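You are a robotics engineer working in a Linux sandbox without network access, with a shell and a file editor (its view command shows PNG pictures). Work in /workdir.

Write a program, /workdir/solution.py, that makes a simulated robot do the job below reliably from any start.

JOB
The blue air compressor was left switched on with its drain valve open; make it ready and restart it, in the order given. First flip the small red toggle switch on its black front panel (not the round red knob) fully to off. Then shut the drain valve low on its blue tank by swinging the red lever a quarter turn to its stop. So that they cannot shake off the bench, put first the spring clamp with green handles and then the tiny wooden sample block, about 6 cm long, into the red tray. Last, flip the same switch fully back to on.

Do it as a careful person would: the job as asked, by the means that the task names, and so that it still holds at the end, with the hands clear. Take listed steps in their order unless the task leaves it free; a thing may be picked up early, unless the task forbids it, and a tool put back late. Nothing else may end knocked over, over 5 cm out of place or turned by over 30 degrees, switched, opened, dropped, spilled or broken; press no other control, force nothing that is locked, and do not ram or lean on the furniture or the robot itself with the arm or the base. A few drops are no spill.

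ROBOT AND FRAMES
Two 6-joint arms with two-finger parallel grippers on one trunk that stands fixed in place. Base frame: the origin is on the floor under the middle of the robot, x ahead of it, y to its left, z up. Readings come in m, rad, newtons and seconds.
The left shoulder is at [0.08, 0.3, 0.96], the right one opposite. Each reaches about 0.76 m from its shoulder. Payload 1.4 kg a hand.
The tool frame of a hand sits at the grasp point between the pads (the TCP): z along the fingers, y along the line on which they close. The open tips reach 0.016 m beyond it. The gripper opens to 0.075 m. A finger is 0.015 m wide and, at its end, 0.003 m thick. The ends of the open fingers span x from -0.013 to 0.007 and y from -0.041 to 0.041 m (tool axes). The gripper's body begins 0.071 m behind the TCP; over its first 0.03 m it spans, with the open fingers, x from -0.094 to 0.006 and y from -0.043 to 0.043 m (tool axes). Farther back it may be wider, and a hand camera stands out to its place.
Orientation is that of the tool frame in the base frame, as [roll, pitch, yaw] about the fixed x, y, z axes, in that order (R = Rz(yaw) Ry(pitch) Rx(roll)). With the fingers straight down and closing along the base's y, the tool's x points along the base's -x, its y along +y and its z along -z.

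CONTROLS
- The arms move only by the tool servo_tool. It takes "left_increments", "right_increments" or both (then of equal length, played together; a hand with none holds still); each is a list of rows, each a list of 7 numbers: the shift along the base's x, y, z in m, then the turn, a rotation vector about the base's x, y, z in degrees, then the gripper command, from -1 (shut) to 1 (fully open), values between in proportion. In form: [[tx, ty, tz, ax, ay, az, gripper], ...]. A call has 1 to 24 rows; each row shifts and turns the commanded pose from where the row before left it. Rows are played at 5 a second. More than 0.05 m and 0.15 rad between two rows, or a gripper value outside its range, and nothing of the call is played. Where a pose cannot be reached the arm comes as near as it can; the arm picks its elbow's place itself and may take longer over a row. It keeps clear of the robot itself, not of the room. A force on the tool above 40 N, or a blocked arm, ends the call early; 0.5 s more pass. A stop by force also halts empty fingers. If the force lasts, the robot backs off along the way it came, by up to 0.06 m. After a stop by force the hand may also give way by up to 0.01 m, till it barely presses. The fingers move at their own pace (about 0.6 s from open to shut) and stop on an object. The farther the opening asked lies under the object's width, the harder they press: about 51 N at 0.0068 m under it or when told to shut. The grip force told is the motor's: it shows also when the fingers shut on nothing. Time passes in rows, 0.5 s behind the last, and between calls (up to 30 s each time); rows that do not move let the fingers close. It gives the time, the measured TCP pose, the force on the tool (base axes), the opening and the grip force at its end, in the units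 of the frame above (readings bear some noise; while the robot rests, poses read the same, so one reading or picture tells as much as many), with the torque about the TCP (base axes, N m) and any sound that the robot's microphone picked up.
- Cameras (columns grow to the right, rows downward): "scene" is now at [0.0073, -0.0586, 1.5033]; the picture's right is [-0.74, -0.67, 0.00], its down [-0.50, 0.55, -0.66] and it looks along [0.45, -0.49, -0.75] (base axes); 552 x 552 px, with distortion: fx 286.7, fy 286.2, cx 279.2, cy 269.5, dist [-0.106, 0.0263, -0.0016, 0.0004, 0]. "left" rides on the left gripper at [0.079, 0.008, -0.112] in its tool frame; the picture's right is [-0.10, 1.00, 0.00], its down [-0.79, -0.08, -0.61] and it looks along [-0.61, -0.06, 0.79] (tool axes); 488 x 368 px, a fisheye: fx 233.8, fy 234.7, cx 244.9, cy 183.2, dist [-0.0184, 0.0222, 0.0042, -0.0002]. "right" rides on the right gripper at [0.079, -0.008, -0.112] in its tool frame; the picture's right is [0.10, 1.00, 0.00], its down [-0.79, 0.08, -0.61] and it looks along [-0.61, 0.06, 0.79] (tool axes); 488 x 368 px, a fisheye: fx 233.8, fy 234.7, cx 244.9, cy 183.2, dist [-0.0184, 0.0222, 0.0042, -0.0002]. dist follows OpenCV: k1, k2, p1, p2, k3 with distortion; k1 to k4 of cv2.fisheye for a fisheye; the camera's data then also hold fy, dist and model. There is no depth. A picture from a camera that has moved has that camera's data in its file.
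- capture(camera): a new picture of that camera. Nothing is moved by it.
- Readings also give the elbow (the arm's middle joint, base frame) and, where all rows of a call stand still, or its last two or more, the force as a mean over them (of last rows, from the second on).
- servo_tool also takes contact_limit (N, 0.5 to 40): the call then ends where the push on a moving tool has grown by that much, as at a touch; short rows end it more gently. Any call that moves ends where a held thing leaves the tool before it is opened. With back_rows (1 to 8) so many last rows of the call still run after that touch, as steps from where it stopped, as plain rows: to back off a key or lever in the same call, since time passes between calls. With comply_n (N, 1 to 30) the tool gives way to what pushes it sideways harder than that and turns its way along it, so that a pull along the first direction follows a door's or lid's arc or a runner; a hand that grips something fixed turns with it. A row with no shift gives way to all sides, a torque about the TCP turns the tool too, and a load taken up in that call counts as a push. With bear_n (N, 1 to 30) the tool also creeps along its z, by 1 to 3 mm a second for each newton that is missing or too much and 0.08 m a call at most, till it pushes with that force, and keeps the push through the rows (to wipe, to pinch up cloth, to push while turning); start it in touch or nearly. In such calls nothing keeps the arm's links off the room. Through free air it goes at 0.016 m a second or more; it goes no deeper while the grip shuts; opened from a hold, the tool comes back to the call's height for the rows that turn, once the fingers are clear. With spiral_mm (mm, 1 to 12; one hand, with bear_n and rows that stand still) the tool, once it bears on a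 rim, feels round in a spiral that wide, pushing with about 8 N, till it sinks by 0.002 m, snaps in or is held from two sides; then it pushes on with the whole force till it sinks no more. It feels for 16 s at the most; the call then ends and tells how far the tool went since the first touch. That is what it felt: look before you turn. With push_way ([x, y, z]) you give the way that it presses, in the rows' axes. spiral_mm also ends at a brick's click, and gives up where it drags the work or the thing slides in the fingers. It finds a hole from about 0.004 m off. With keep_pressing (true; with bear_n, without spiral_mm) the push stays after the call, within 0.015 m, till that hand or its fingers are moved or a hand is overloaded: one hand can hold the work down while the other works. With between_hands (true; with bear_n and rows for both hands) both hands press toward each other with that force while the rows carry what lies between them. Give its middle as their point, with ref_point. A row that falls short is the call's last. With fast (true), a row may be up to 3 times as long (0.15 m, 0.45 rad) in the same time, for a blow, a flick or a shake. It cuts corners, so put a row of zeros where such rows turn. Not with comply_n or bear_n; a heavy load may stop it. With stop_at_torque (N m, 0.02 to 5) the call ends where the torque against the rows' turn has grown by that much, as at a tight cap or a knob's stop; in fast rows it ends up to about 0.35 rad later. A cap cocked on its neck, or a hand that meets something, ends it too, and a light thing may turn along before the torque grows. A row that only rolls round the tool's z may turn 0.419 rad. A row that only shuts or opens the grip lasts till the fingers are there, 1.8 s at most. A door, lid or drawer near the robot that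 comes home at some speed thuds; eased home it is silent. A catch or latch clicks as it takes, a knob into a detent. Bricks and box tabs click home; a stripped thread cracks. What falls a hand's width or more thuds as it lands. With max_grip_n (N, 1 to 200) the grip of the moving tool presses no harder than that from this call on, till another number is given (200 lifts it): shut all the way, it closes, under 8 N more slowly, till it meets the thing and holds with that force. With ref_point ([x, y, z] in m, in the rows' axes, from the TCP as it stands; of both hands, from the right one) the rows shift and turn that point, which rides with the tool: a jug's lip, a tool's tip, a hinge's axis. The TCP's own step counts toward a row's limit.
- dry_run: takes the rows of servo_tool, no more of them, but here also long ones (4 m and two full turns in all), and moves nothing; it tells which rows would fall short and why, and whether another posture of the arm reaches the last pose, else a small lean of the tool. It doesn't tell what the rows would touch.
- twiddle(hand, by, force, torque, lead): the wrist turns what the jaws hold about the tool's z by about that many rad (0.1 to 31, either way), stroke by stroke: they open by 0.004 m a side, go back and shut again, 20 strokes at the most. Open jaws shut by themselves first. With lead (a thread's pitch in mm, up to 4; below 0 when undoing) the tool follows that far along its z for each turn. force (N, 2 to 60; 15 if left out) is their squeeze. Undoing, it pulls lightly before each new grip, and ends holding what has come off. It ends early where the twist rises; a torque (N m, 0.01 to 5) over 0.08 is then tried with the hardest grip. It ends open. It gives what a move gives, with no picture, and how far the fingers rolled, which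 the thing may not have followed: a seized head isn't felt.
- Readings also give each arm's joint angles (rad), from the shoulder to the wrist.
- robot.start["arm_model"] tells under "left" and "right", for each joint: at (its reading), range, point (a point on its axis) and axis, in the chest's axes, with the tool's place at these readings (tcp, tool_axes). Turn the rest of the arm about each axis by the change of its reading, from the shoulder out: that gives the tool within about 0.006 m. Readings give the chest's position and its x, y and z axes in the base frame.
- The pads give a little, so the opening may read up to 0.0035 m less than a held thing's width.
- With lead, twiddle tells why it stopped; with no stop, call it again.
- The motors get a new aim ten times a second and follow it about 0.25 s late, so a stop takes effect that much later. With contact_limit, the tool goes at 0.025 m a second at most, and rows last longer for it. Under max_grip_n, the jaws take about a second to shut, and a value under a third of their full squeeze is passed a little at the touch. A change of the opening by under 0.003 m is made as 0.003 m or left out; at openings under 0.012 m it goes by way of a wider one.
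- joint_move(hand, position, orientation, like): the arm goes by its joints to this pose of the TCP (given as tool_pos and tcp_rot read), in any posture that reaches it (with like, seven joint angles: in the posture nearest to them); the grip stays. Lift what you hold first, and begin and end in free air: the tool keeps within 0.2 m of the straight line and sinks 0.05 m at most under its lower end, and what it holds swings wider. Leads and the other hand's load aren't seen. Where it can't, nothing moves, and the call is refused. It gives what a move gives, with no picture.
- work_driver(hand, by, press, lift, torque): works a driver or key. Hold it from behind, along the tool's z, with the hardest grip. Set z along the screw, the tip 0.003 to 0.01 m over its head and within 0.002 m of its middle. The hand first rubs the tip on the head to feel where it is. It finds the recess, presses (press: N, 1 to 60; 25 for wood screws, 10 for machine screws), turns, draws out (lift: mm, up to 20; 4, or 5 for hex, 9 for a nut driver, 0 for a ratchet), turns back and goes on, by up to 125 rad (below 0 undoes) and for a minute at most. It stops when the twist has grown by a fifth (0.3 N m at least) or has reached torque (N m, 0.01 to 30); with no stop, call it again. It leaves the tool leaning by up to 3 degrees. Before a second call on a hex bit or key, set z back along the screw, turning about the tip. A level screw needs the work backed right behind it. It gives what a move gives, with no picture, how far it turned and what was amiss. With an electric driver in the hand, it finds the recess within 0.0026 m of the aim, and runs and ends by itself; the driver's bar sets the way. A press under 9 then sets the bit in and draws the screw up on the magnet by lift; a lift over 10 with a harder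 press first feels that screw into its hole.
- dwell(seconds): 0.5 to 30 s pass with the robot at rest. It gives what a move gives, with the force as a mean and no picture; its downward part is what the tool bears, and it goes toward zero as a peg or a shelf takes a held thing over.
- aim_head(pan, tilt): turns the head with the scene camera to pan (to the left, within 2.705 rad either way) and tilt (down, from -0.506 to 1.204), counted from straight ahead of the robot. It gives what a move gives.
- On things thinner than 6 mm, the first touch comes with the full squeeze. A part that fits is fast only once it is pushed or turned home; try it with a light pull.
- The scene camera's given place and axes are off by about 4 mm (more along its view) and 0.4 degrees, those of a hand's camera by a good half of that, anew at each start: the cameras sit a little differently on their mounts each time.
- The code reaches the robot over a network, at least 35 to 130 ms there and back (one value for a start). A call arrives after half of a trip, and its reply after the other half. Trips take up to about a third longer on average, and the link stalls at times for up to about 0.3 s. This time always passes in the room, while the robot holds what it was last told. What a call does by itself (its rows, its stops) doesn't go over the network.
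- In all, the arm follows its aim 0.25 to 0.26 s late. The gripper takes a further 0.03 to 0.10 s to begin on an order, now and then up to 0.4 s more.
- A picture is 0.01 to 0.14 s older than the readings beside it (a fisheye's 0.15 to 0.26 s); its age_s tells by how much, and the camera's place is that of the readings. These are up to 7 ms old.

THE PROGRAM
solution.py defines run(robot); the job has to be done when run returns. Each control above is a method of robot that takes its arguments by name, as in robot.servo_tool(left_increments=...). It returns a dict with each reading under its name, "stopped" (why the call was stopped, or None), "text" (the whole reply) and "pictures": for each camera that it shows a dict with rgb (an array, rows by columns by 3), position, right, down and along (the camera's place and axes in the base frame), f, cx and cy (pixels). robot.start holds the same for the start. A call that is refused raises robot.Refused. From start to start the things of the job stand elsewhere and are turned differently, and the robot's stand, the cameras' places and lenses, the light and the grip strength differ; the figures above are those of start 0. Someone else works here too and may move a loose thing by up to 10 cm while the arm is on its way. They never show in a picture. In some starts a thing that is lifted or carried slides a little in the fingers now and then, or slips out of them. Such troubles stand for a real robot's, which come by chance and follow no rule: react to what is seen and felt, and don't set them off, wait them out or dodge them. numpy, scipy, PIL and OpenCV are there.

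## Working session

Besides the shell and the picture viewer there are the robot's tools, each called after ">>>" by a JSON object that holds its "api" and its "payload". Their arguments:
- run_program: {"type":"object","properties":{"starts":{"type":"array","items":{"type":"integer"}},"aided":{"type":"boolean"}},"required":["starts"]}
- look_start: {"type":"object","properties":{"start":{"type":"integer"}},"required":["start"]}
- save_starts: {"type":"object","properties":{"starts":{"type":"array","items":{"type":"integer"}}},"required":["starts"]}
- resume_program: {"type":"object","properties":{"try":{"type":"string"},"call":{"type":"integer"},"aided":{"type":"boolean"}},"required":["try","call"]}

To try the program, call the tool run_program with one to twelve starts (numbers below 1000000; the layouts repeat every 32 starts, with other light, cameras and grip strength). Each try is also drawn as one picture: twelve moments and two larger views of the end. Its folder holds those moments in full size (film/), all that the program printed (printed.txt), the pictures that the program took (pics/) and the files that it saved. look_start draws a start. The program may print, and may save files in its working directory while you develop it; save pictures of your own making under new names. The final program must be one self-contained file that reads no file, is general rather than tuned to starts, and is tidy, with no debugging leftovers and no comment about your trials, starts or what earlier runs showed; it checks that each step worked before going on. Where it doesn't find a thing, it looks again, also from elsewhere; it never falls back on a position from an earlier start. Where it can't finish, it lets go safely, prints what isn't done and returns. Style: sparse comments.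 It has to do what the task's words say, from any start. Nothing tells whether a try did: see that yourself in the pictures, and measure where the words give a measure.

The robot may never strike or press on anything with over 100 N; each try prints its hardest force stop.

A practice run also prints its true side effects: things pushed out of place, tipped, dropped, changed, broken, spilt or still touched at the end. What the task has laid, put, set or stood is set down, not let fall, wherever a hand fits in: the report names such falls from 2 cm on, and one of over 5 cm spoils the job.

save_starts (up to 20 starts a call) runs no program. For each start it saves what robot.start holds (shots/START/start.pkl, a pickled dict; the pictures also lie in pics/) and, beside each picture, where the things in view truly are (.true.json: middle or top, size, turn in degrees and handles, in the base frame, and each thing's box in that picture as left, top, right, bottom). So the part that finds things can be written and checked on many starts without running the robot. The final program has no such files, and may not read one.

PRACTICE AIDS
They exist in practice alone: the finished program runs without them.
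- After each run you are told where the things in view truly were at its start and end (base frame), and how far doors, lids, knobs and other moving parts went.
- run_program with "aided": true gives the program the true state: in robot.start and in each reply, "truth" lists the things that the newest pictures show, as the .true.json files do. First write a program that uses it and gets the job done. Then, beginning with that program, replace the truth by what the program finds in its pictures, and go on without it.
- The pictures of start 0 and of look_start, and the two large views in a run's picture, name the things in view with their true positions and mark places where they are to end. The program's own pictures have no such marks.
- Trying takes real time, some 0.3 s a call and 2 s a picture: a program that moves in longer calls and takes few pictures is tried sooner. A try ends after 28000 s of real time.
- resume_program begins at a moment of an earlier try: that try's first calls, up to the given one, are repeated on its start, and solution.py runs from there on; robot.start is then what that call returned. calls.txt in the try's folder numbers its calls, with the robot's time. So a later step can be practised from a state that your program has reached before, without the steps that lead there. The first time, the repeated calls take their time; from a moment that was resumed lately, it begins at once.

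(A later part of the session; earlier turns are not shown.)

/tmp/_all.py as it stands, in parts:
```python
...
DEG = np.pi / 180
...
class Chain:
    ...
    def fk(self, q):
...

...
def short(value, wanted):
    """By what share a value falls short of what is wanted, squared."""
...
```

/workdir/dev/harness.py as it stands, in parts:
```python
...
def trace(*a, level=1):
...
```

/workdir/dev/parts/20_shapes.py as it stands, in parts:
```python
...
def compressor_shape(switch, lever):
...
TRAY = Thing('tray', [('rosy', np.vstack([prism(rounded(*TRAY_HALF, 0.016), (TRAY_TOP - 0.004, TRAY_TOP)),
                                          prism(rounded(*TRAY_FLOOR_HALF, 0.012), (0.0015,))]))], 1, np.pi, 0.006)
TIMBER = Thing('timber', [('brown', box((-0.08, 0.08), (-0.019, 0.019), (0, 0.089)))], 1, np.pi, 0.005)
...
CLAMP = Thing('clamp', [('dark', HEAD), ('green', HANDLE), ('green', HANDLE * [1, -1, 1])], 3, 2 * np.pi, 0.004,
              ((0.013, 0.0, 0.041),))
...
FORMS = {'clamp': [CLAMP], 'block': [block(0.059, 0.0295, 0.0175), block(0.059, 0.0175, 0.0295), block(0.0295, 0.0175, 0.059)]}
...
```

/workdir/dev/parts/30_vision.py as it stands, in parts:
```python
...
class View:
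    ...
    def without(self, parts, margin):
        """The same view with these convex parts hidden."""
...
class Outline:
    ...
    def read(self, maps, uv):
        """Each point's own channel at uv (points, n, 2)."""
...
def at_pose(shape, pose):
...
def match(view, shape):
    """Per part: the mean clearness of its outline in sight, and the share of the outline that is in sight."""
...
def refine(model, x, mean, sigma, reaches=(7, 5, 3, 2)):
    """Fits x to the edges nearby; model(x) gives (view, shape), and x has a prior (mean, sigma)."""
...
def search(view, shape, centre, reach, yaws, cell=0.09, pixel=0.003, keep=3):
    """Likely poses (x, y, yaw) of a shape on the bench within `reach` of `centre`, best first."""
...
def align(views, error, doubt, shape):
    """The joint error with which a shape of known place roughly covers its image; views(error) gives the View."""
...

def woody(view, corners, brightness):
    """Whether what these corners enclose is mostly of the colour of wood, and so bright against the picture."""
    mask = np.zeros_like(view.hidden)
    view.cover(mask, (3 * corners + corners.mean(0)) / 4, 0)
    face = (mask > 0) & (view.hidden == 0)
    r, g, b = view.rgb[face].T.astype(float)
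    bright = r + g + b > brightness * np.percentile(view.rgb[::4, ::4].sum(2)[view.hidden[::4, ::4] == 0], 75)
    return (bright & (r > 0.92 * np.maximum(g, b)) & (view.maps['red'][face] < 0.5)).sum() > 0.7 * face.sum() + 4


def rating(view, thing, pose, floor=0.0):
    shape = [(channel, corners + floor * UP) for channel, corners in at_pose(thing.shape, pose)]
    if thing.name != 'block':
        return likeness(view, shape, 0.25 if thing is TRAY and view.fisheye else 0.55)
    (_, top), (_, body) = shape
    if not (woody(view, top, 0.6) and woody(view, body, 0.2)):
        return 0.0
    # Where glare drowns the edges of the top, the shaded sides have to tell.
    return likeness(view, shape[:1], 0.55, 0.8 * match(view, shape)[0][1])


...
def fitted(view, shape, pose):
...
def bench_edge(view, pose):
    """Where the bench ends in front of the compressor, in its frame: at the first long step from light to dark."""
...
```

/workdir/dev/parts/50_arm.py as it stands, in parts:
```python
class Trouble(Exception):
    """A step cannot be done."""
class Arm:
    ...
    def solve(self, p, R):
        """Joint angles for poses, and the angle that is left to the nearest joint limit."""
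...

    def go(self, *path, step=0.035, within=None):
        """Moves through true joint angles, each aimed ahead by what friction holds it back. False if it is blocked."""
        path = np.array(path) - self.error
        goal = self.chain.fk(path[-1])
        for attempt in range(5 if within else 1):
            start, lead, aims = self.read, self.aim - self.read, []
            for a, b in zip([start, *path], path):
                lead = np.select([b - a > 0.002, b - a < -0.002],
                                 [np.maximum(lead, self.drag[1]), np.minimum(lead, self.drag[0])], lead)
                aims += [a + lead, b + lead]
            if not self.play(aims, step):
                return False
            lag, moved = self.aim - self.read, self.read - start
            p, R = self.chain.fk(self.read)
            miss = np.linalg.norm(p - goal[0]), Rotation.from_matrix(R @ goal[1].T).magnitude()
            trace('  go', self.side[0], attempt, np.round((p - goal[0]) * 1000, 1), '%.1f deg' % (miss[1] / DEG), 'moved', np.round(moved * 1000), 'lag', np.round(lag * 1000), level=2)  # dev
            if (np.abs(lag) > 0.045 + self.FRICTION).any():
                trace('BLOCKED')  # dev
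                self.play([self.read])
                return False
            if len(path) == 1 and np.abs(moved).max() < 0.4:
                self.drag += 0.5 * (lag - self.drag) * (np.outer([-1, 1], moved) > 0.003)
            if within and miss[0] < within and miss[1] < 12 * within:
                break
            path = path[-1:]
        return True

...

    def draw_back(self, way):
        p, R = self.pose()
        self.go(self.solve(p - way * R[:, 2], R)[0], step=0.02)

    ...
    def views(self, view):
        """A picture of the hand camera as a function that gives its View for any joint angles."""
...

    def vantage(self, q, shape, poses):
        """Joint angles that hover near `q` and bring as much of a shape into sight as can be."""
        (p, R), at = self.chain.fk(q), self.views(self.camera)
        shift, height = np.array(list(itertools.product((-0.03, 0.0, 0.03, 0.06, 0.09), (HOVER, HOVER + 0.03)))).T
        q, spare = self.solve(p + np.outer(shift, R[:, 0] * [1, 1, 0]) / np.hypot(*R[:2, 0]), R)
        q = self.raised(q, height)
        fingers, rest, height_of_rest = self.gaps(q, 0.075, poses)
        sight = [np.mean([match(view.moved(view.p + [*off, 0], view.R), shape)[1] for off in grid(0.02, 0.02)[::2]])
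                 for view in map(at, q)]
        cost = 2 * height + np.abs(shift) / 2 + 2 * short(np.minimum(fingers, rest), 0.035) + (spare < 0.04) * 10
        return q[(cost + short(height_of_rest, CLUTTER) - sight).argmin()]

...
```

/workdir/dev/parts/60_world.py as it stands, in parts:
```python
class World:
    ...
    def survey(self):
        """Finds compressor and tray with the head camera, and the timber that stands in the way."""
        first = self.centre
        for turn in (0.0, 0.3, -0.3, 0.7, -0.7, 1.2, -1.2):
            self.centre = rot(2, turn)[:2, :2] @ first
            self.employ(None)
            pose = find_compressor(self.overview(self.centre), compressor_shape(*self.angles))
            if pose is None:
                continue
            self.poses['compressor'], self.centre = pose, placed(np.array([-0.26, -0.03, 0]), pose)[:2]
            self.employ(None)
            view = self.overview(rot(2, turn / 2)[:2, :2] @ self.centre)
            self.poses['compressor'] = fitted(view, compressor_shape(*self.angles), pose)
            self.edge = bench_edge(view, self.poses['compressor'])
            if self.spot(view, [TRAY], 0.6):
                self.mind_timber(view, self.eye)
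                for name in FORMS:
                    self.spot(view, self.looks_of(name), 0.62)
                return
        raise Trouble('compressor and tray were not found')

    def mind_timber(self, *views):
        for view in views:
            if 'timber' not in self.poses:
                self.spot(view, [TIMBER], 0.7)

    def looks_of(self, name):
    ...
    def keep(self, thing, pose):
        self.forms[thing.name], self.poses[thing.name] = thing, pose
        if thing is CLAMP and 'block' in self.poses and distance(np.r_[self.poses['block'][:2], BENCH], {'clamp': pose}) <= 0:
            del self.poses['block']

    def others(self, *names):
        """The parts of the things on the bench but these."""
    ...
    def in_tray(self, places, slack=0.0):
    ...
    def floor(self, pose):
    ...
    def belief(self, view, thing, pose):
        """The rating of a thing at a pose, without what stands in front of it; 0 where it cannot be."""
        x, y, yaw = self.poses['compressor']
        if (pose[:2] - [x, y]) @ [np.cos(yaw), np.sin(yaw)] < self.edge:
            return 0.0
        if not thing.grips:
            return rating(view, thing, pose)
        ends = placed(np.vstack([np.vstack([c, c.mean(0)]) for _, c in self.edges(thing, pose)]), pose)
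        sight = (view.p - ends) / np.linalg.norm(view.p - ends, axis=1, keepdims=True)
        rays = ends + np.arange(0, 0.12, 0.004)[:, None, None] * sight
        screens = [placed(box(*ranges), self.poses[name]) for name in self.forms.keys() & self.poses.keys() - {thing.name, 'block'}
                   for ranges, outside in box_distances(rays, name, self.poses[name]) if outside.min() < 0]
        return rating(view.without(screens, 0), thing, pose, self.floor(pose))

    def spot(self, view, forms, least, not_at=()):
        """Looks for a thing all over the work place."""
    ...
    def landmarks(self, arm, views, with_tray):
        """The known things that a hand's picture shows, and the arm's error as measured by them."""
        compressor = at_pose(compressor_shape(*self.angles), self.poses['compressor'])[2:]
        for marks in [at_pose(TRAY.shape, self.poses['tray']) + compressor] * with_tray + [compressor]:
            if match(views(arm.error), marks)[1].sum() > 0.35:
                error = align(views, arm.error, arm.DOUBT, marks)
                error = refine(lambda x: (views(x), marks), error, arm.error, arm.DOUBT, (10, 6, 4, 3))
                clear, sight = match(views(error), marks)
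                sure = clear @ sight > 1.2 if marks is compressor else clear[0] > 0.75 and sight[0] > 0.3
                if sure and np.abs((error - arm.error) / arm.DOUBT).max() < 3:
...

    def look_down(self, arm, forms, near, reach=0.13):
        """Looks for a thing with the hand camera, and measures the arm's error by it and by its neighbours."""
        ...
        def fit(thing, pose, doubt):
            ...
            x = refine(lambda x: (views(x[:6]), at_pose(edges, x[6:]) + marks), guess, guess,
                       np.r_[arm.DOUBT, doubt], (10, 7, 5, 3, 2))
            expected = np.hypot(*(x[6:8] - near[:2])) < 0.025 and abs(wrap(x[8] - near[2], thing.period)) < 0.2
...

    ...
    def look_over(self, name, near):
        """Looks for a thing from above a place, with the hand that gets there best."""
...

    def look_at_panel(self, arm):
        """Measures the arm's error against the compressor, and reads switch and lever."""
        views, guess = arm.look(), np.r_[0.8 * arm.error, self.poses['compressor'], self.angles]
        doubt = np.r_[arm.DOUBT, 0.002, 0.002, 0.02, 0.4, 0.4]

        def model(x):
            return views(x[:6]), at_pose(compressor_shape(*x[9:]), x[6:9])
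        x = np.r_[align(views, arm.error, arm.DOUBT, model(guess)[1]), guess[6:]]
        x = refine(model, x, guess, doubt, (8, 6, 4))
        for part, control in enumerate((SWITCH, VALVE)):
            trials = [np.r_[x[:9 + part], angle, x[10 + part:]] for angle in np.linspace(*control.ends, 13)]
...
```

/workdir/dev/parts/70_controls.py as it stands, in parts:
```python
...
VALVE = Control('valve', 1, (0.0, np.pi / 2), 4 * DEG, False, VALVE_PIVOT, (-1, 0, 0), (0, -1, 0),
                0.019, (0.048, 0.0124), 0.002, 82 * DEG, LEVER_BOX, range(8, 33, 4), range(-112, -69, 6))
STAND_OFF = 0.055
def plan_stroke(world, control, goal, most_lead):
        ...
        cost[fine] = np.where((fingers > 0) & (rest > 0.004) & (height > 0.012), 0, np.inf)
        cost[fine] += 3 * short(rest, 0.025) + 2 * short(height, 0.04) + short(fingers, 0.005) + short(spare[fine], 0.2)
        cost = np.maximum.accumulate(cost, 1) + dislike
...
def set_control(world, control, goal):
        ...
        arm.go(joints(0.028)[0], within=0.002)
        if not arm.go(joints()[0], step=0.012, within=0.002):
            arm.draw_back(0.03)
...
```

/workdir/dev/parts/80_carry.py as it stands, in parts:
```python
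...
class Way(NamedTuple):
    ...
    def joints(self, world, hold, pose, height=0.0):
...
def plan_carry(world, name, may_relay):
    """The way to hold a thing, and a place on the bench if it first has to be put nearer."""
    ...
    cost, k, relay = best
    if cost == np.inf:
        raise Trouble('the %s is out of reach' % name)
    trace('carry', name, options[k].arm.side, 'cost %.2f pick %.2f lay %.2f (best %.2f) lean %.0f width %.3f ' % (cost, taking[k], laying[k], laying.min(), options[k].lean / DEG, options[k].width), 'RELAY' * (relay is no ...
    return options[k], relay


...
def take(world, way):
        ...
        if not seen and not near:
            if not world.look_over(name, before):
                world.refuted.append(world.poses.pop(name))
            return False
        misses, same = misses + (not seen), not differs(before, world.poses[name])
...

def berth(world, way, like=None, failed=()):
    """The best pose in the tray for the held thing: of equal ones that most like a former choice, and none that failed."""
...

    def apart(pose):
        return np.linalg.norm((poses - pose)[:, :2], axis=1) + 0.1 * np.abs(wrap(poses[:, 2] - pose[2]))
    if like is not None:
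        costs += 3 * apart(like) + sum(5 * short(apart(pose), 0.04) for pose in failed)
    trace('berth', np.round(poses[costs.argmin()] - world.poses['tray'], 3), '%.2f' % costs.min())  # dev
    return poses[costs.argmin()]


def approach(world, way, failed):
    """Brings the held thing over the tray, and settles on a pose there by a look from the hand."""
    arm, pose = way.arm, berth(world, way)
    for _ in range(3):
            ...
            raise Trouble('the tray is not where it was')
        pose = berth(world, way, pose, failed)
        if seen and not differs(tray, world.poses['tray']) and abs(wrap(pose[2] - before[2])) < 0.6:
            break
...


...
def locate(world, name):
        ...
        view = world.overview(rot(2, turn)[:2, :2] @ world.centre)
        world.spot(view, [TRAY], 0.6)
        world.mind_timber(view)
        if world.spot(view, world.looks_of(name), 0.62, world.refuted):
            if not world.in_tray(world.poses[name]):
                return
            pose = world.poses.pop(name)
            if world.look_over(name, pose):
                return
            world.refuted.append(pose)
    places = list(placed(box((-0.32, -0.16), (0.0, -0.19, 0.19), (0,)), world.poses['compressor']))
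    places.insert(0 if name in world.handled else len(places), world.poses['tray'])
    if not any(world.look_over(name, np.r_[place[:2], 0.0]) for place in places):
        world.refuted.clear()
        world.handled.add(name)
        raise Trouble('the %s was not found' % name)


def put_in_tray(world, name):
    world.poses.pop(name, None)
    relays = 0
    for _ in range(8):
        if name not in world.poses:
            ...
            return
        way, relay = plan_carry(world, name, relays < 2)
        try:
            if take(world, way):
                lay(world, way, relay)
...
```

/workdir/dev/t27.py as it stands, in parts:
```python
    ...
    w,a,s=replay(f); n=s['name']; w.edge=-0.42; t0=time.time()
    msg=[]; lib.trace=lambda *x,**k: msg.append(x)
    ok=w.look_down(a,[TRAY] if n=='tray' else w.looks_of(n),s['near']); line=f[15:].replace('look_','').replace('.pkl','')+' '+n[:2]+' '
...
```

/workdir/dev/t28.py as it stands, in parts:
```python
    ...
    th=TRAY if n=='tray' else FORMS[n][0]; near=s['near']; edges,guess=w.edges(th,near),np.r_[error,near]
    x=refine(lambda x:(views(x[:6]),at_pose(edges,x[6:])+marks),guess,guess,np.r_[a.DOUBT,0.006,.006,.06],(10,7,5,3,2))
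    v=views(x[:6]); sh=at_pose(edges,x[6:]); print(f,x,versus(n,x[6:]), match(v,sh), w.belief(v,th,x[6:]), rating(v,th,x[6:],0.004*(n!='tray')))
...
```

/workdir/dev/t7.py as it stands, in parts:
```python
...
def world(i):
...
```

```bash
cd /workdir/dev; python - <<'EOF'
def sub(p,a,b,n=1):
    s=open(p).read(); assert s.count(a)>=1,(p,a); assert n!=1 or s.count(a)==1,(p,a,s.count(a)); open(p,'w').write(s.replace(a,b))
# arm: blocked test in space
sub('parts/50_arm.py',"""            p, R = self.chain.fk(self.read)
            miss = np.linalg.norm(p - goal[0]), Rotation.from_matrix(R @ goal[1].T).magnitude()
            trace('  go', self.side[0], attempt, np.round((p - goal[0]) * 1000, 1), '%.1f deg' % (miss[1] / DEG), 'moved', np.round(moved * 1000), 'lag', np.round(lag * 1000), level=2)  # dev
            if (np.abs(lag) > 0.045 + self.FRICTION).any():
""","""            trace('  go', self.side[0], attempt, np.round((self.chain.fk(self.read)[0] - self.chain.fk(path[-1])[0]) * 1000, 1), '%.1f deg' % (self.off(path[-1])[1] / DEG), 'moved', np.round(moved * 1000), 'lag', np.round(lag * 1000), level=2)  # dev
            if (self.off(self.aim) > (0.04, 0.09)).any():
""")
sub('parts/50_arm.py',"""        goal = self.chain.fk(path[-1])
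""","")
sub('parts/50_arm.py',"if within and miss[0] < within and miss[1] < 12 * within:","if within and (self.off(path[-1]) < (within, 12 * within)).all():")
sub('parts/50_arm.py',"""    def go(self, *path""","""    def off(self, reading):
        \"\"\"How far the hand is from where it would be at these readings: shift and turn.\"\"\"
        p, R = self.chain.fk(np.array([self.read, reading]))
        return np.array([np.linalg.norm(p[0] - p[1]), Rotation.from_matrix(R[0] @ R[1].T).magnitude()])

    def go(self, *path""")
sub('parts/50_arm.py',"""    def draw_back(self, way):""","""    def close_in(self, q):
        \"\"\"Goes forward to `q`. What it then lacks in depth is hardly made up, for the tips may be touching.\"\"\"
        p, R = self.chain.fk(q)
        if not self.go(q, step=0.012):
            return False
        lacking = max((p - self.pose()[0]) @ R[:, 2] - 0.002, 0)
        return lacking < 0.007 and self.go(self.solve(p - lacking * R[:, 2], R)[0], within=0.004)

    def draw_back(self, way):""")
sub('parts/50_arm.py',"""    def vantage(self""","""    def measured(self, views, marks):
        \"\"\"The joint error with which shapes of known place fit a picture best.\"\"\"
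        fits = [refine(lambda x: (views(x), marks), guess, self.error, self.DOUBT, (20, 14, 10, 6, 4, 3))
                for guess in (self.error, align(views, self.error, self.DOUBT, marks))]
        return max(fits, key=lambda x: np.dot(*match(views(x), marks)) - 0.02 * (((x - self.error) / self.DOUBT) ** 2).sum())

    def vantage(self""")
# controls
sub('parts/70_controls.py',"if not arm.go(joints()[0], step=0.012, within=0.002):","if not arm.close_in(joints()[0]):")
sub('parts/70_controls.py',"0.019, (0.048, 0.0124), 0.002, 82 * DEG","0.019, (0.048, 0.0124), 0.006, 82 * DEG")
sub('parts/70_controls.py',"+ short(fingers, 0.005) + short(spare[fine], 0.2)","+ 2 * short(fingers, 0.006) + short(spare[fine], 0.2)")
# vision
sub('parts/30_vision.py','''def woody(view, corners, brightness):
    """Whether what these corners enclose is mostly of the colour of wood, and so bright against the picture."""''','''def woody(view, corners, brightness, most_red):
    """Whether what these corners enclose is mostly of the colour of wood, and so bright against the picture."""''')
sub('parts/30_vision.py',"(view.maps['red'][face] < 0.5)","(view.maps['red'][face] < most_red)")
sub('parts/30_vision.py',"woody(view, top, 0.6) and woody(view, body, 0.2)","woody(view, top, 0.6, 0.5) and woody(view, body, 0.2, np.inf)")
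# world
sub('parts/60_world.py',"""                error = align(views, arm.error, arm.DOUBT, marks)
                error = refine(lambda x: (views(x), marks), error, arm.error, arm.DOUBT, (10, 6, 4, 3))
""","""                error = arm.measured(views, marks)
""")
sub('parts/60_world.py',"np.r_[arm.DOUBT, doubt], (10, 7, 5, 3, 2))","np.r_[arm.DOUBT, doubt], (22, 15) * (thing is TRAY) + (10, 7, 5, 3, 2))")
sub('parts/60_world.py',"return rating(view.without(screens, 0), thing, pose, self.floor(pose))","return rating(view.without(screens + self.others(thing.name, 'tray', 'timber', 'block'), 0), thing, pose, self.floor(pose))")
sub('parts/60_world.py',"doubt = np.r_[arm.DOUBT, 0.002, 0.002, 0.02, 0.4, 0.4]","doubt = np.r_[arm.DOUBT, 0.006, 0.006, 0.02, 0.4, 0.4]")
sub('parts/60_world.py',"""        x = np.r_[align(views, arm.error, arm.DOUBT, model(guess)[1]), guess[6:]]
        x = refine(model, x, guess, doubt, (8, 6, 4))
""","""        x = refine(model, np.r_[arm.measured(views, model(guess)[1][2:]), guess[6:]], guess, doubt, (12, 8, 6, 4))
""")
sub('parts/60_world.py',"""        arm.error, self.poses['compressor'], self.angles""","""        self.poses = {name: pose + [*(x - guess)[6:8], 0] for name, pose in self.poses.items()}
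        arm.error, self.poses['compressor'], self.angles""")
sub('parts/60_world.py',"""        self.forms[thing.name], self.poses[thing.name] = thing, pose
""","""        if thing is TRAY and 'tray' in self.poses:
            for name in FORMS.keys() & self.poses:
                if self.in_tray(self.poses[name]):
                    self.poses[name] = self.poses[name] + [*(pose - self.poses['tray'])[:2], 0]
        self.forms[thing.name], self.poses[thing.name] = thing, pose
""")
sub('parts/60_world.py',"""            self.poses['compressor'] = fitted(view, compressor_shape(*self.angles), pose)
            self.edge = bench_edge(view, self.poses['compressor'])
            if self.spot(view, [TRAY], 0.6):
                self.mind_timber(view, self.eye)
""","""            if self.get_bearings(view):
                self.mind_timber(self.eye)
""")
sub('parts/60_world.py',"""    def mind_timber(self, *views):
        for view in views:
            if 'timber' not in self.poses:
                self.spot(view, [TIMBER], 0.7)
""","""    def get_bearings(self, view):
        \"\"\"Places compressor, bench edge, tray and timber by a picture of the head camera. False if it shows no tray.\"\"\"
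        shape, old = compressor_shape(*self.angles), self.poses['compressor']
        self.shift_to(refine(lambda x: (view, at_pose(shape, x)), old, old, (0.02, 0.02, 0.05)))
        self.edge = bench_edge(view, self.poses['compressor'])
        if not self.spot(view, [TRAY], 0.6):
            return False
        self.mind_timber(view)
        return True

    def shift_to(self, compressor):
        \"\"\"The things keep their places to the compressor when a camera sees that a little elsewhere.\"\"\"
        shift = (compressor - self.poses['compressor']) * [1, 1, 0]
        self.poses = {name: pose + shift for name, pose in self.poses.items()} | {'compressor': compressor}

    def mind_timber(self, view):
        if 'timber' not in self.poses:
            self.spot(view, [TIMBER], 0.7)
""")
sub('parts/60_world.py',"""        self.poses = {name: pose + [*(x - guess)[6:8], 0] for name, pose in self.poses.items()}
        arm.error, self.poses['compressor'], self.angles = x[:6], x[6:9], np.where(read, x[9:], self.angles)
""","""        arm.error, self.angles = x[:6], np.where(read, x[9:], self.angles)
        self.shift_to(x[6:9])
""")
sub('parts/60_world.py',"""    def look_at_panel(self""","""    def confirm(self, name):
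        \"\"\"Looks from above for a thing whose place is in doubt, and strikes that place off if it is not there.\"\"\"
        if not self.look_over(name, self.poses[name]):
            self.refuted.append(self.poses.pop(name))
        return name in self.poses

    def look_at_panel(self""")
# carry
sub('parts/80_carry.py',"""            if not world.look_over(name, before):
                world.refuted.append(world.poses.pop(name))
            return False""","""            world.confirm(name)
            return False""")
sub('parts/80_carry.py',"""        world.spot(view, [TRAY], 0.6)
        world.mind_timber(view)
        if world.spot(view, world.looks_of(name), 0.62, world.refuted):
            if not world.in_tray(world.poses[name]):
                return
            pose = world.poses.pop(name)
            if world.look_over(name, pose):
                return
            world.refuted.append(pose)
""","""        world.get_bearings(view)
        if world.spot(view, world.looks_of(name), min(0.62 + 0.06 * len(world.refuted), 0.8), world.refuted):
            if not world.in_tray(world.poses[name]) or world.confirm(name):
                return
""")
sub('parts/80_carry.py',"""    if cost == np.inf:
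        raise Trouble('the %s is out of reach' % name)
""","""    if cost == np.inf:
        world.confirm(name)
        raise Trouble('the %s is out of reach' % name)
""")
sub('parts/80_carry.py',"""        way, relay = plan_carry(world, name, relays < 2)
        try:
""","""        try:
            way, relay = plan_carry(world, name, relays < 2)
""")
sub('parts/80_carry.py',"""    relays = 0
    for _ in range(8):""","""    world.refuted, relays = [], 0
    for _ in range(10):""")
sub('parts/80_carry.py',"""        world.refuted.clear()
""","")
sub('parts/80_carry.py',"def berth(world, way, like=None, failed=()):","def berth(world, way, failed, like=None):")
sub('parts/80_carry.py',"""    if like is not None:
        costs += 3 * apart(like) + sum(5 * short(apart(pose), 0.04) for pose in failed)
""","""    costs += sum(12 * short(apart(pose), 0.07) for pose in failed) + (0 if like is None else 3 * apart(like))
""")
sub('parts/80_carry.py',"arm, pose = way.arm, berth(world, way)","arm, pose = way.arm, berth(world, way, failed)")
sub('parts/80_carry.py',"""        pose = berth(world, way, pose, failed)
""","""        if way.thing.name == 'block' and 'clamp' in world.poses:
            world.look_down(arm, [CLAMP], world.poses['clamp'], 0.03)
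        pose = berth(world, way, failed, pose)
""")
EOF
export OMP_NUM_THREADS=1; (python t33.py 0 2 > /tmp/o0 2>&1 &) ; time python t33.py 1 2; sleep 3; cat /tmp/o0; python t7.py
```

```text
013_start4:13 [-0.  0. -1.] [-5.  3.] [ True  True] 4.3
84 mean [ 0.217 -0.153 -0.617 -1.038 -0.826] sd [0.74  0.604 0.736 2.932 1.027] max [3.192 2.734 3.399 7.636 2.957]
012_start9:15 [ 0. -0.  1.] [ 7. -3.] [ True  True] 4.1
012_start9:156 [-4. -5. -0.] [2. 1.] [ True  True] 4.1
013_start16:17 [ 0. -0.  0.] [ 7. -3.] [ True  True] 4.1
013_start4:16 [-0.  0.  0.] [1. 3.] [ True  True] 3.9
014_start4:13 [-1. -1. -1.] [-2.  3.] [ True  True] 4.3
85 mean [ 0.155 -0.192 -0.574 -0.77  -0.784] sd [0.768 0.739 0.619 2.636 1.013] max [3.916 4.557 2.536 7.119 3.362]
start 1
stroke switch left from 24: cost 1.02 ypr [  0.   2. -90.] sw 0 lead 22 turn 17 open 0.037 gaps [ 2. 31. 64.]
stroke switch left from -24: cost 1.02 ypr [  0.  -2. -90.] sw 0 lead 22 turn 17 open 0.037 gaps [  2.  62. 113.]
stroke valve left from 90: cost 4.46 ypr [  -5.   12. -100.] sw 0 lead 81 turn 29 open 0.071 gaps [ 4. 19. 28.]
stroke valve left from 55: cost 3.21 ypr [ -10.   12. -100.] sw 0 lead 47 turn 29 open 0.071 gaps [ 3. 16. 25.]
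stroke valve left from 20: cost 2.56 ypr [-10.  12. -94.] sw 0 lead 18 turn 11 open 0.069 gaps [ 4. 13. 24.]
4.1s
start 3
stroke switch left from 24: cost 1.02 ypr [  0.   2. -90.] sw 0 lead 22 turn 17 open 0.037 gaps [ 2. 43. 62.]
stroke switch left from -24: cost 1.13 ypr [  0.   2. -90.] sw 0 lead 26 turn 11 open 0.037 gaps [  3.  67. 129.]
stroke valve left from 90: cost 4.35 ypr [ -10.   12. -106.] sw 0 lead 76 turn 46 open 0.071 gaps [ 3. 16. 20.]
stroke valve left from 55: cost 3.21 ypr [ -10.   12. -100.] sw 0 lead 47 turn 29 open 0.071 gaps [ 3. 16. 25.]
stroke valve left from 20: cost 2.43 ypr [ -15.   12. -100.] sw 0 lead 13 turn 29 open 0.069 gaps [ 2. 10. 16.]
3.4s
start 9
stroke switch left from 24: cost 1.27 ypr [ -5.   2. -85.] sw 0 lead 22 turn 17 open 0.037 gaps [ 2. 48. 68.]
stroke switch right from -24: cost 1.11 ypr [  0.   2. -90.] sw 0 lead 26 turn 11 open 0.037 gaps [  3.  67. 129.]
stroke valve right from 90: cost 4.64 ypr [   0.   12. -100.] sw 1 lead 80 turn 40 open 0.071 gaps [ 4. 13. 28.]
stroke valve right from 55: cost 3.47 ypr [ -5.  12. -94.] sw 0 lead 52 turn 23 open 0.071 gaps [ 4. 13. 33.]
stroke valve left from 20: cost 2.66 ypr [-10.  12. -94.] sw 0 lead 18 turn 11 open 0.069 gaps [ 4. 13. 24.]
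2.9s
start 16
stroke switch right from 24: cost 1.02 ypr [  0.   2. -90.] sw 0 lead 22 turn 17 open 0.037 gaps [ 2. 40. 63.]
stroke switch right from -24: cost 1.02 ypr [  0.  -2. -90.] sw 0 lead 22 turn 17 open 0.037 gaps [  2.  67. 113.]
stroke valve right from 90: cost 5.10 ypr [ -20.    8. -106.] sw 1 lead 77 turn 52 open 0.071 gaps [ 2.  9. 14.]
stroke valve right from 55: cost 2.26 ypr [-25.   8. -94.] sw 0 lead 55 turn 57 open 0.071 gaps [ 4. 10. 16.]
stroke valve left from 20: cost 1.52 ypr [-25.   8. -88.] sw 0 lead 25 turn 23 open 0.069 gaps [ 6. 14. 24.]
5.1s
start 19
stroke switch left from 24: cost 1.02 ypr [  0.   2. -90.] sw 0 lead 22 turn 17 open 0.037 gaps [ 2. 42. 62.]
stroke switch left from -24: cost 1.02 ypr [  0.  -2. -90.] sw 0 lead 22 turn 17 open 0.037 gaps [  2.  62. 112.]
stroke valve right from 90: cost 4.33 ypr [  -5.   12. -106.] sw 0 lead 75 turn 40 open 0.071 gaps [ 4. 14. 20.]
stroke valve left from 55: cost 3.21 ypr [ -10.   12. -100.] sw 0 lead 47 turn 29 open 0.071 gaps [ 3. 16. 25.]
stroke valve left from 20: cost 2.43 ypr [ -15.   12. -100.] sw 0 lead 13 turn 29 open 0.069 gaps [ 2. 10. 16.]
6.2s
start 0
stroke switch right from 24: cost 1.39 ypr [  0.   0. -85.] sw 0 lead 24 turn 11 open 0.037 gaps [ 3. 25. 85.]
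stroke switch right from -24: cost 1.02 ypr [ -0.  -2. -90.] sw 0 lead 22 turn 17 open 0.037 gaps [  2.  53. 113.]
stroke valve right from 90: cost 4.31 ypr [ -10.   12. -106.] sw 0 lead 76 turn 46 open 0.071 gaps [ 3. 16. 20.]
stroke valve right from 55: cost 3.22 ypr [ -10.   12. -100.] sw 0 lead 47 turn 29 open 0.071 gaps [ 3. 16. 25.]
stroke valve right from 20: cost 2.43 ypr [ -15.   12. -100.] sw 0 lead 13 turn 29 open 0.069 gaps [ 2. 10. 16.]
3.9s
start 30
stroke switch left from 24: cost 1.02 ypr [  0.   2. -90.] sw 0 lead 22 turn 17 open 0.037 gaps [ 2. 36. 62.]
stroke switch left from -24: cost 1.13 ypr [  0.   2. -90.] sw 0 lead 26 turn 11 open 0.037 gaps [  3.  67. 129.]
stroke valve left from 90: cost 5.30 ypr [ -10.    8. -100.] sw 1 lead 81 turn 46 open 0.071 gaps [ 5.  7. 22.]
stroke valve left from 55: cost 3.53 ypr [ -20.    8. -100.] sw 0 lead 48 turn 46 open 0.071 gaps [ 4. 10. 19.]
stroke valve left from 20: cost 2.27 ypr [-20.  12. -94.] sw 0 lead 20 turn 34 open 0.069 gaps [ 3. 10. 24.]
3.1s
real	0m33.678s
user	0m30.989s
sys	0m1.725s
```

```bash
cd /workdir/dev; export OMP_NUM_THREADS=1; time python ba2.py > /tmp/ba2.out; head -1 /tmp/ba2.out; (python t27.py 013,014 0 2 > /tmp/o0 2>&1 &) ; python t27.py 013,014 1 2 > /tmp/o1 2>&1; sleep 20; sort /tmp/o0 /tmp/o1 | awk '{s=$0; gsub(/_start/,"s",s); print s}' | python -c "
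import sys,re
n=0
for l in sys.stdin:
    m=re.search(r'rel \[(.*)\]',l); n+=1
    if not m or max(abs(int(x)) for x in m[1].split())>3 or float(l.split()[2])<0.9: print(l.rstrip()[:110])
print(n)"
```

```text
{'thx': 124.1, 'thy': 89.3, 'top': 61.9, 'lip': 2.6, 'fx': 118.4, 'fy': 83.9, 'fz': 2.4, 'r1': 16.3, 'r2': 12.2, 'bl': 58.8, 'bw': 29.5, 'bh': 18.4}
                                 ~~~~~~~^^^
                                 ~~~~~~~^^^
    line+='%s %s %s'%(msg[-1][3],msg[-1][4],msg[-1][-1])
    line+='%s %s %s'%(msg[-1][3],msg[-1][4],msg[-1][-1])
  File "/workdir/dev/t27.py", line 11, in <module>
  File "/workdir/dev/t27.py", line 11, in <module>
IndexError: tuple index out of range
IndexError: tuple index out of range
Traceback (most recent call last):
Traceback (most recent call last):
10
real	0m29.519s
user	0m27.483s
sys	0m1.869s
```

```bash
cd /workdir/dev; export OMP_NUM_THREADS=1; sed -i 's/lib.trace=lambda \*x,\*\*k: msg.append(x)/w.mind_timber=lambda v:0; lib.trace=lambda *x,**k: msg.append(x)/' t27.py; cat > r27.sh <<'EOF'
export OMP_NUM_THREADS=1; cd /workdir/dev
python t27.py $1 0 2 > /tmp/o0 2>&1 &
python t27.py $1 1 2 > /tmp/o1 2>&1; wait
sort /tmp/o0 /tmp/o1 | python -c "
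import sys,re
n=0
for l in sys.stdin:
    m=re.search(r'rel \[(.*)\]',l); n+=1
    if not m or max(abs(int(x)) for x in m[1].split())>3 or float(l.split()[2])<0.9: print(l.rstrip()[:110].replace('_start','s'))
print(n)"
EOF
time bash r27.sh 013,014
```

```text
13s0/169 cl 1.01 marks 0 off 6 -1 2 rel [-4  2  1] 0s
13s0/181 tr 0.97 marks 0 off 7 -11 2 rel [-8  3 -1] 0s
13s0/196 cl 0.96 marks 0 off -1 -12 3 rel [-4  4  4] 1s
13s0/227 bl 1.06 marks 6 off 12 -7 1 rel [-1  0 -4] 0s
13s16/105 cl 1.03 marks 6 off 2 -3 -1 rel [-2 -1  4] 0s
13s16/108 cl 0.96 marks 0 off 5 -5 -1 rel [ 8  4 -6] 0s
13s16/149 cl 0.98 marks 0 off 4 -4 1 rel [ 4  4 -3] 0s
13s16/189 cl 0.95 marks 0 off 0 -4 1 rel [ 6  4 -3] 0s
13s16/212 cl ('NOT SEEN 0.58',) true is 8 away 1s
13s16/242 bl 1.09 marks 6 off 1 -3 0 rel [ 1  1 -7] 0s
13s4/085 cl 1.13 marks 5 off 4 -4 0 rel [-2 -2  4] 0s
13s4/107 cl 1.07 marks 6 off -1 1 1 rel [ 0 -4  0] 0s
13s4/115 bl 1.12 marks 6 off -2 -7 -0 rel [-1  3  4] 0s
13s4/126 bl ('NOT SEEN 0.15',) true is 485 away 1s
13s4/133 bl ('NOT SEEN 0.15',) true is 459 away 1s
13s4/146 bl ('NOT SEEN 0.15',) true is 418 away 1s
13s7/088 cl ('NOT SEEN 0.07',) true is 214 away 1s
13s7/091 cl ('NOT SEEN 0.15',) true is 166 away 1s
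13s7/094 cl 0.81 marks 6 off 6 -0 0 rel [ 0  0 -3] 1s
13s7/102 cl 0.88 marks 6 off 3 -3 0 rel [ 2  3 -1] 0s
13s7/125 cl ('NOT SEEN 0.13',) true is 201 away 1s
13s7/128 cl ('NOT SEEN 0.15',) true is 225 away 1s
13s7/131 cl ('NOT SEEN 0.31',) true is 167 away 1s
13s7/134 cl ('NOT SEEN 0.25',) true is 156 away 1s
13s7/137 cl 0.87 marks 6 off 7 0 0 rel [-2 -1 -5] 1s
13s7/143 cl 0.91 marks 6 off 6 -6 0 rel [ 3  5 -4] 0s
13s7/181 cl ('NOT SEEN 0.14',) true is 192 away 1s
13s7/184 cl ('NOT SEEN 0.15',) true is 233 away 1s
13s7/187 cl ('NOT SEEN 0.52',) true is 171 away 1s
13s7/190 cl ('NOT SEEN 0.21',) true is 165 away 1s
13s7/193 cl 0.83 marks 6 off 6 -0 -0 1s
13s7/196 cl 1.01 marks 6 off 5 1 -0 0s
13s7/200 cl 0.90 marks 6 off 4 -4 -0 0s
13s7/212 tr 0.98 marks 5 off 3 -1 1 0s
14s12/090 cl 1.11 marks 6 off 12 4 -1 rel [-3 -2  4] 0s
14s12/102 tr 1.11 marks 0 off 12 -7 -0 rel [-2  1 -4] 0s
14s12/111 cl 1.11 marks 0 off 11 -8 1 rel [-5  0  0] 0s
14s12/118 bl 1.10 marks 6 off 11 -5 -1 rel [-19  12   6] 0s
14s12/162 bl ('NOT SEEN 0.30',) true is 16 away 1s
14s25/166 cl 0.89 marks 6 off -4 7 1 rel [ 5 -2 -3] 0s
14s25/190 cl 1.14 marks 5 off -10 7 1 rel [ 0 -6  2] 0s
14s25/203 tr ('NOT SEEN 0.53',) true is 8 away 1s
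14s25/232 cl 1.12 marks 5 off -8 6 2 rel [ 1 -6  1] 0s
14s25/253 cl 1.12 marks 5 off -8 7 2 rel [ 0 -7  2] 0s
14s25/266 tr 1.15 marks 0 off 2 5 1 rel [-2 -4 -2] 0s
14s30/235 cl 0.98 marks 6 off 4 6 -0 rel [-4 -6 -6] 0s
14s30/270 cl 1.07 marks 6 off 4 5 0 rel [-1 -4 -2] 0s
14s30/289 tr 0.84 marks 0 off 1 1 -0 rel [-2  2  0] 0s
14s30/302 bl 1.15 marks 6 off -2 4 -0 rel [-6 -2  3] 0s
14s4/102 tr 1.15 marks 5 off -3 -6 -0 rel [ 1  4 -1] 0s
14s5/115 cl 0.84 marks 0 off 8 2 0 rel [ 1  0 -2] 1s
14s5/163 cl 1.04 marks 0 off -4 -8 -0 rel [1 8 3] 0s
14s5/192 bl ('NOT SEEN 0.15',) true is 3 away 1s
14s7/098 cl 0.88 marks 6 off -1 7 -2 rel [-1  1  0] 1s
14s7/101 cl 0.79 marks 6 off -3 6 -2 rel [ 2  2 -2] 1s
14s7/104 cl 0.70 marks 6 off -4 5 -2 rel [ 4 -1  7] 1s
14s7/122 cl 0.96 marks 6 off -4 9 -1 rel [ 1 -4 -5] 1s
14s7/150 cl 1.08 marks 0 off -2 -1 -1 rel [-5  4  2] 0s
122
real	0m32.258s
user	0m58.574s
sys	0m1.324s
```

```bash
cd /workdir/dev; sed -i 's/(10,7,5,3,2))/(22,15)*(th is TRAY)+(10,7,5,3,2))/' t28.py; python t28.py 013_start16:212,014_start25:203,014_start5:192,014_start12:111
```

```text
013_start16:212 [-0.008 -0.039  0.033 -0.029 -0.017  0.008  0.456 -0.312  6.295] off -5 -6 -0 (array([0.836, 0.385, 0.334]), array([1., 1., 1.])) 0.0 0.41077262918735225
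[1.  0.2 1.  1.  1.  1.  1.  0.7 0.3 1.  1.  1.  1.  1.  0.4 1.  0.  1.  1.  1.  1.  0.5 0.  0.  1.  1.  1.  1.  1.  1.  1.  1.  0.9 0.5 0.1 0.1 0.1 0.  0.  0.  0.  0.
 0.  0.  0.  0.  1.  1.  1.  1.  1.  1.  1.  1.  0.2 0.  0.  0.  0.  0.  0.  0.  0.  0.  0.  0.  0.  0.  0.  0.  0.3]
014_start25:203 [ 0.008  0.018  0.008 -0.003 -0.019  0.03   0.56  -0.089  1.613] off 2 6 2 (array([0.66]), array([0.408])) 0.3756231239863804 0.3756231239863804
[ 1.   1.   1.   1.   1.   1.   1.   1.   1.   1.   1.   1.   1.   1.   1.   1.   1.   1.   1.   1.   1.   1.   1.   1.   1.   1.   1.   1.   1.   1.   0.9  0.6  0.4
  0.2  0.1 -0.   0.1 -0.   0.   0.   0.  -0.   0.1  0.   0.1  0.  -0.  -0.  -0. ]
014_start5:192 [0.005 0.003 0.003 0.029 0.001 0.061 0.587 0.061 1.83 ] off -3 -2 1 (array([0.681]), array([1.])) 0.0 0.8905153712573213
[-0.1  0.2 -0.1  0.1  0.1  1.   1.   1.   1.   1.   1.   1.   1.   1.   1.   1.   0.2  0.2  1.   1.   1.   1.   1.   0.5]
014_start12:111 [-0.     0.018 -0.03   0.012  0.02  -0.042  0.609  0.383  2.615] off 11 -8 1 (array([0.883, 0.797, 0.995]), array([1., 1., 1.])) 0.9625911755995313 0.9625911755995313
[1.  1.  1.  1.  0.3 1.  1.  0.  0.  1.  1.  0.7 0.7 1.  1.  1.  1.  1.  1.  1.  1.  1.  1.  1.  1.  1.  1.  1.  1.  1.  1.  1.  1.  1.  1.  1.  1.  1.  1.  1.  0.7 1.
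 1.  1.  0.8 0.1 0.3 0.2 0.  1.  1.  1.  1.  1.  1.  1.  1.  1.  1.  1.  1.  1.  1.  1.  1. ]
```

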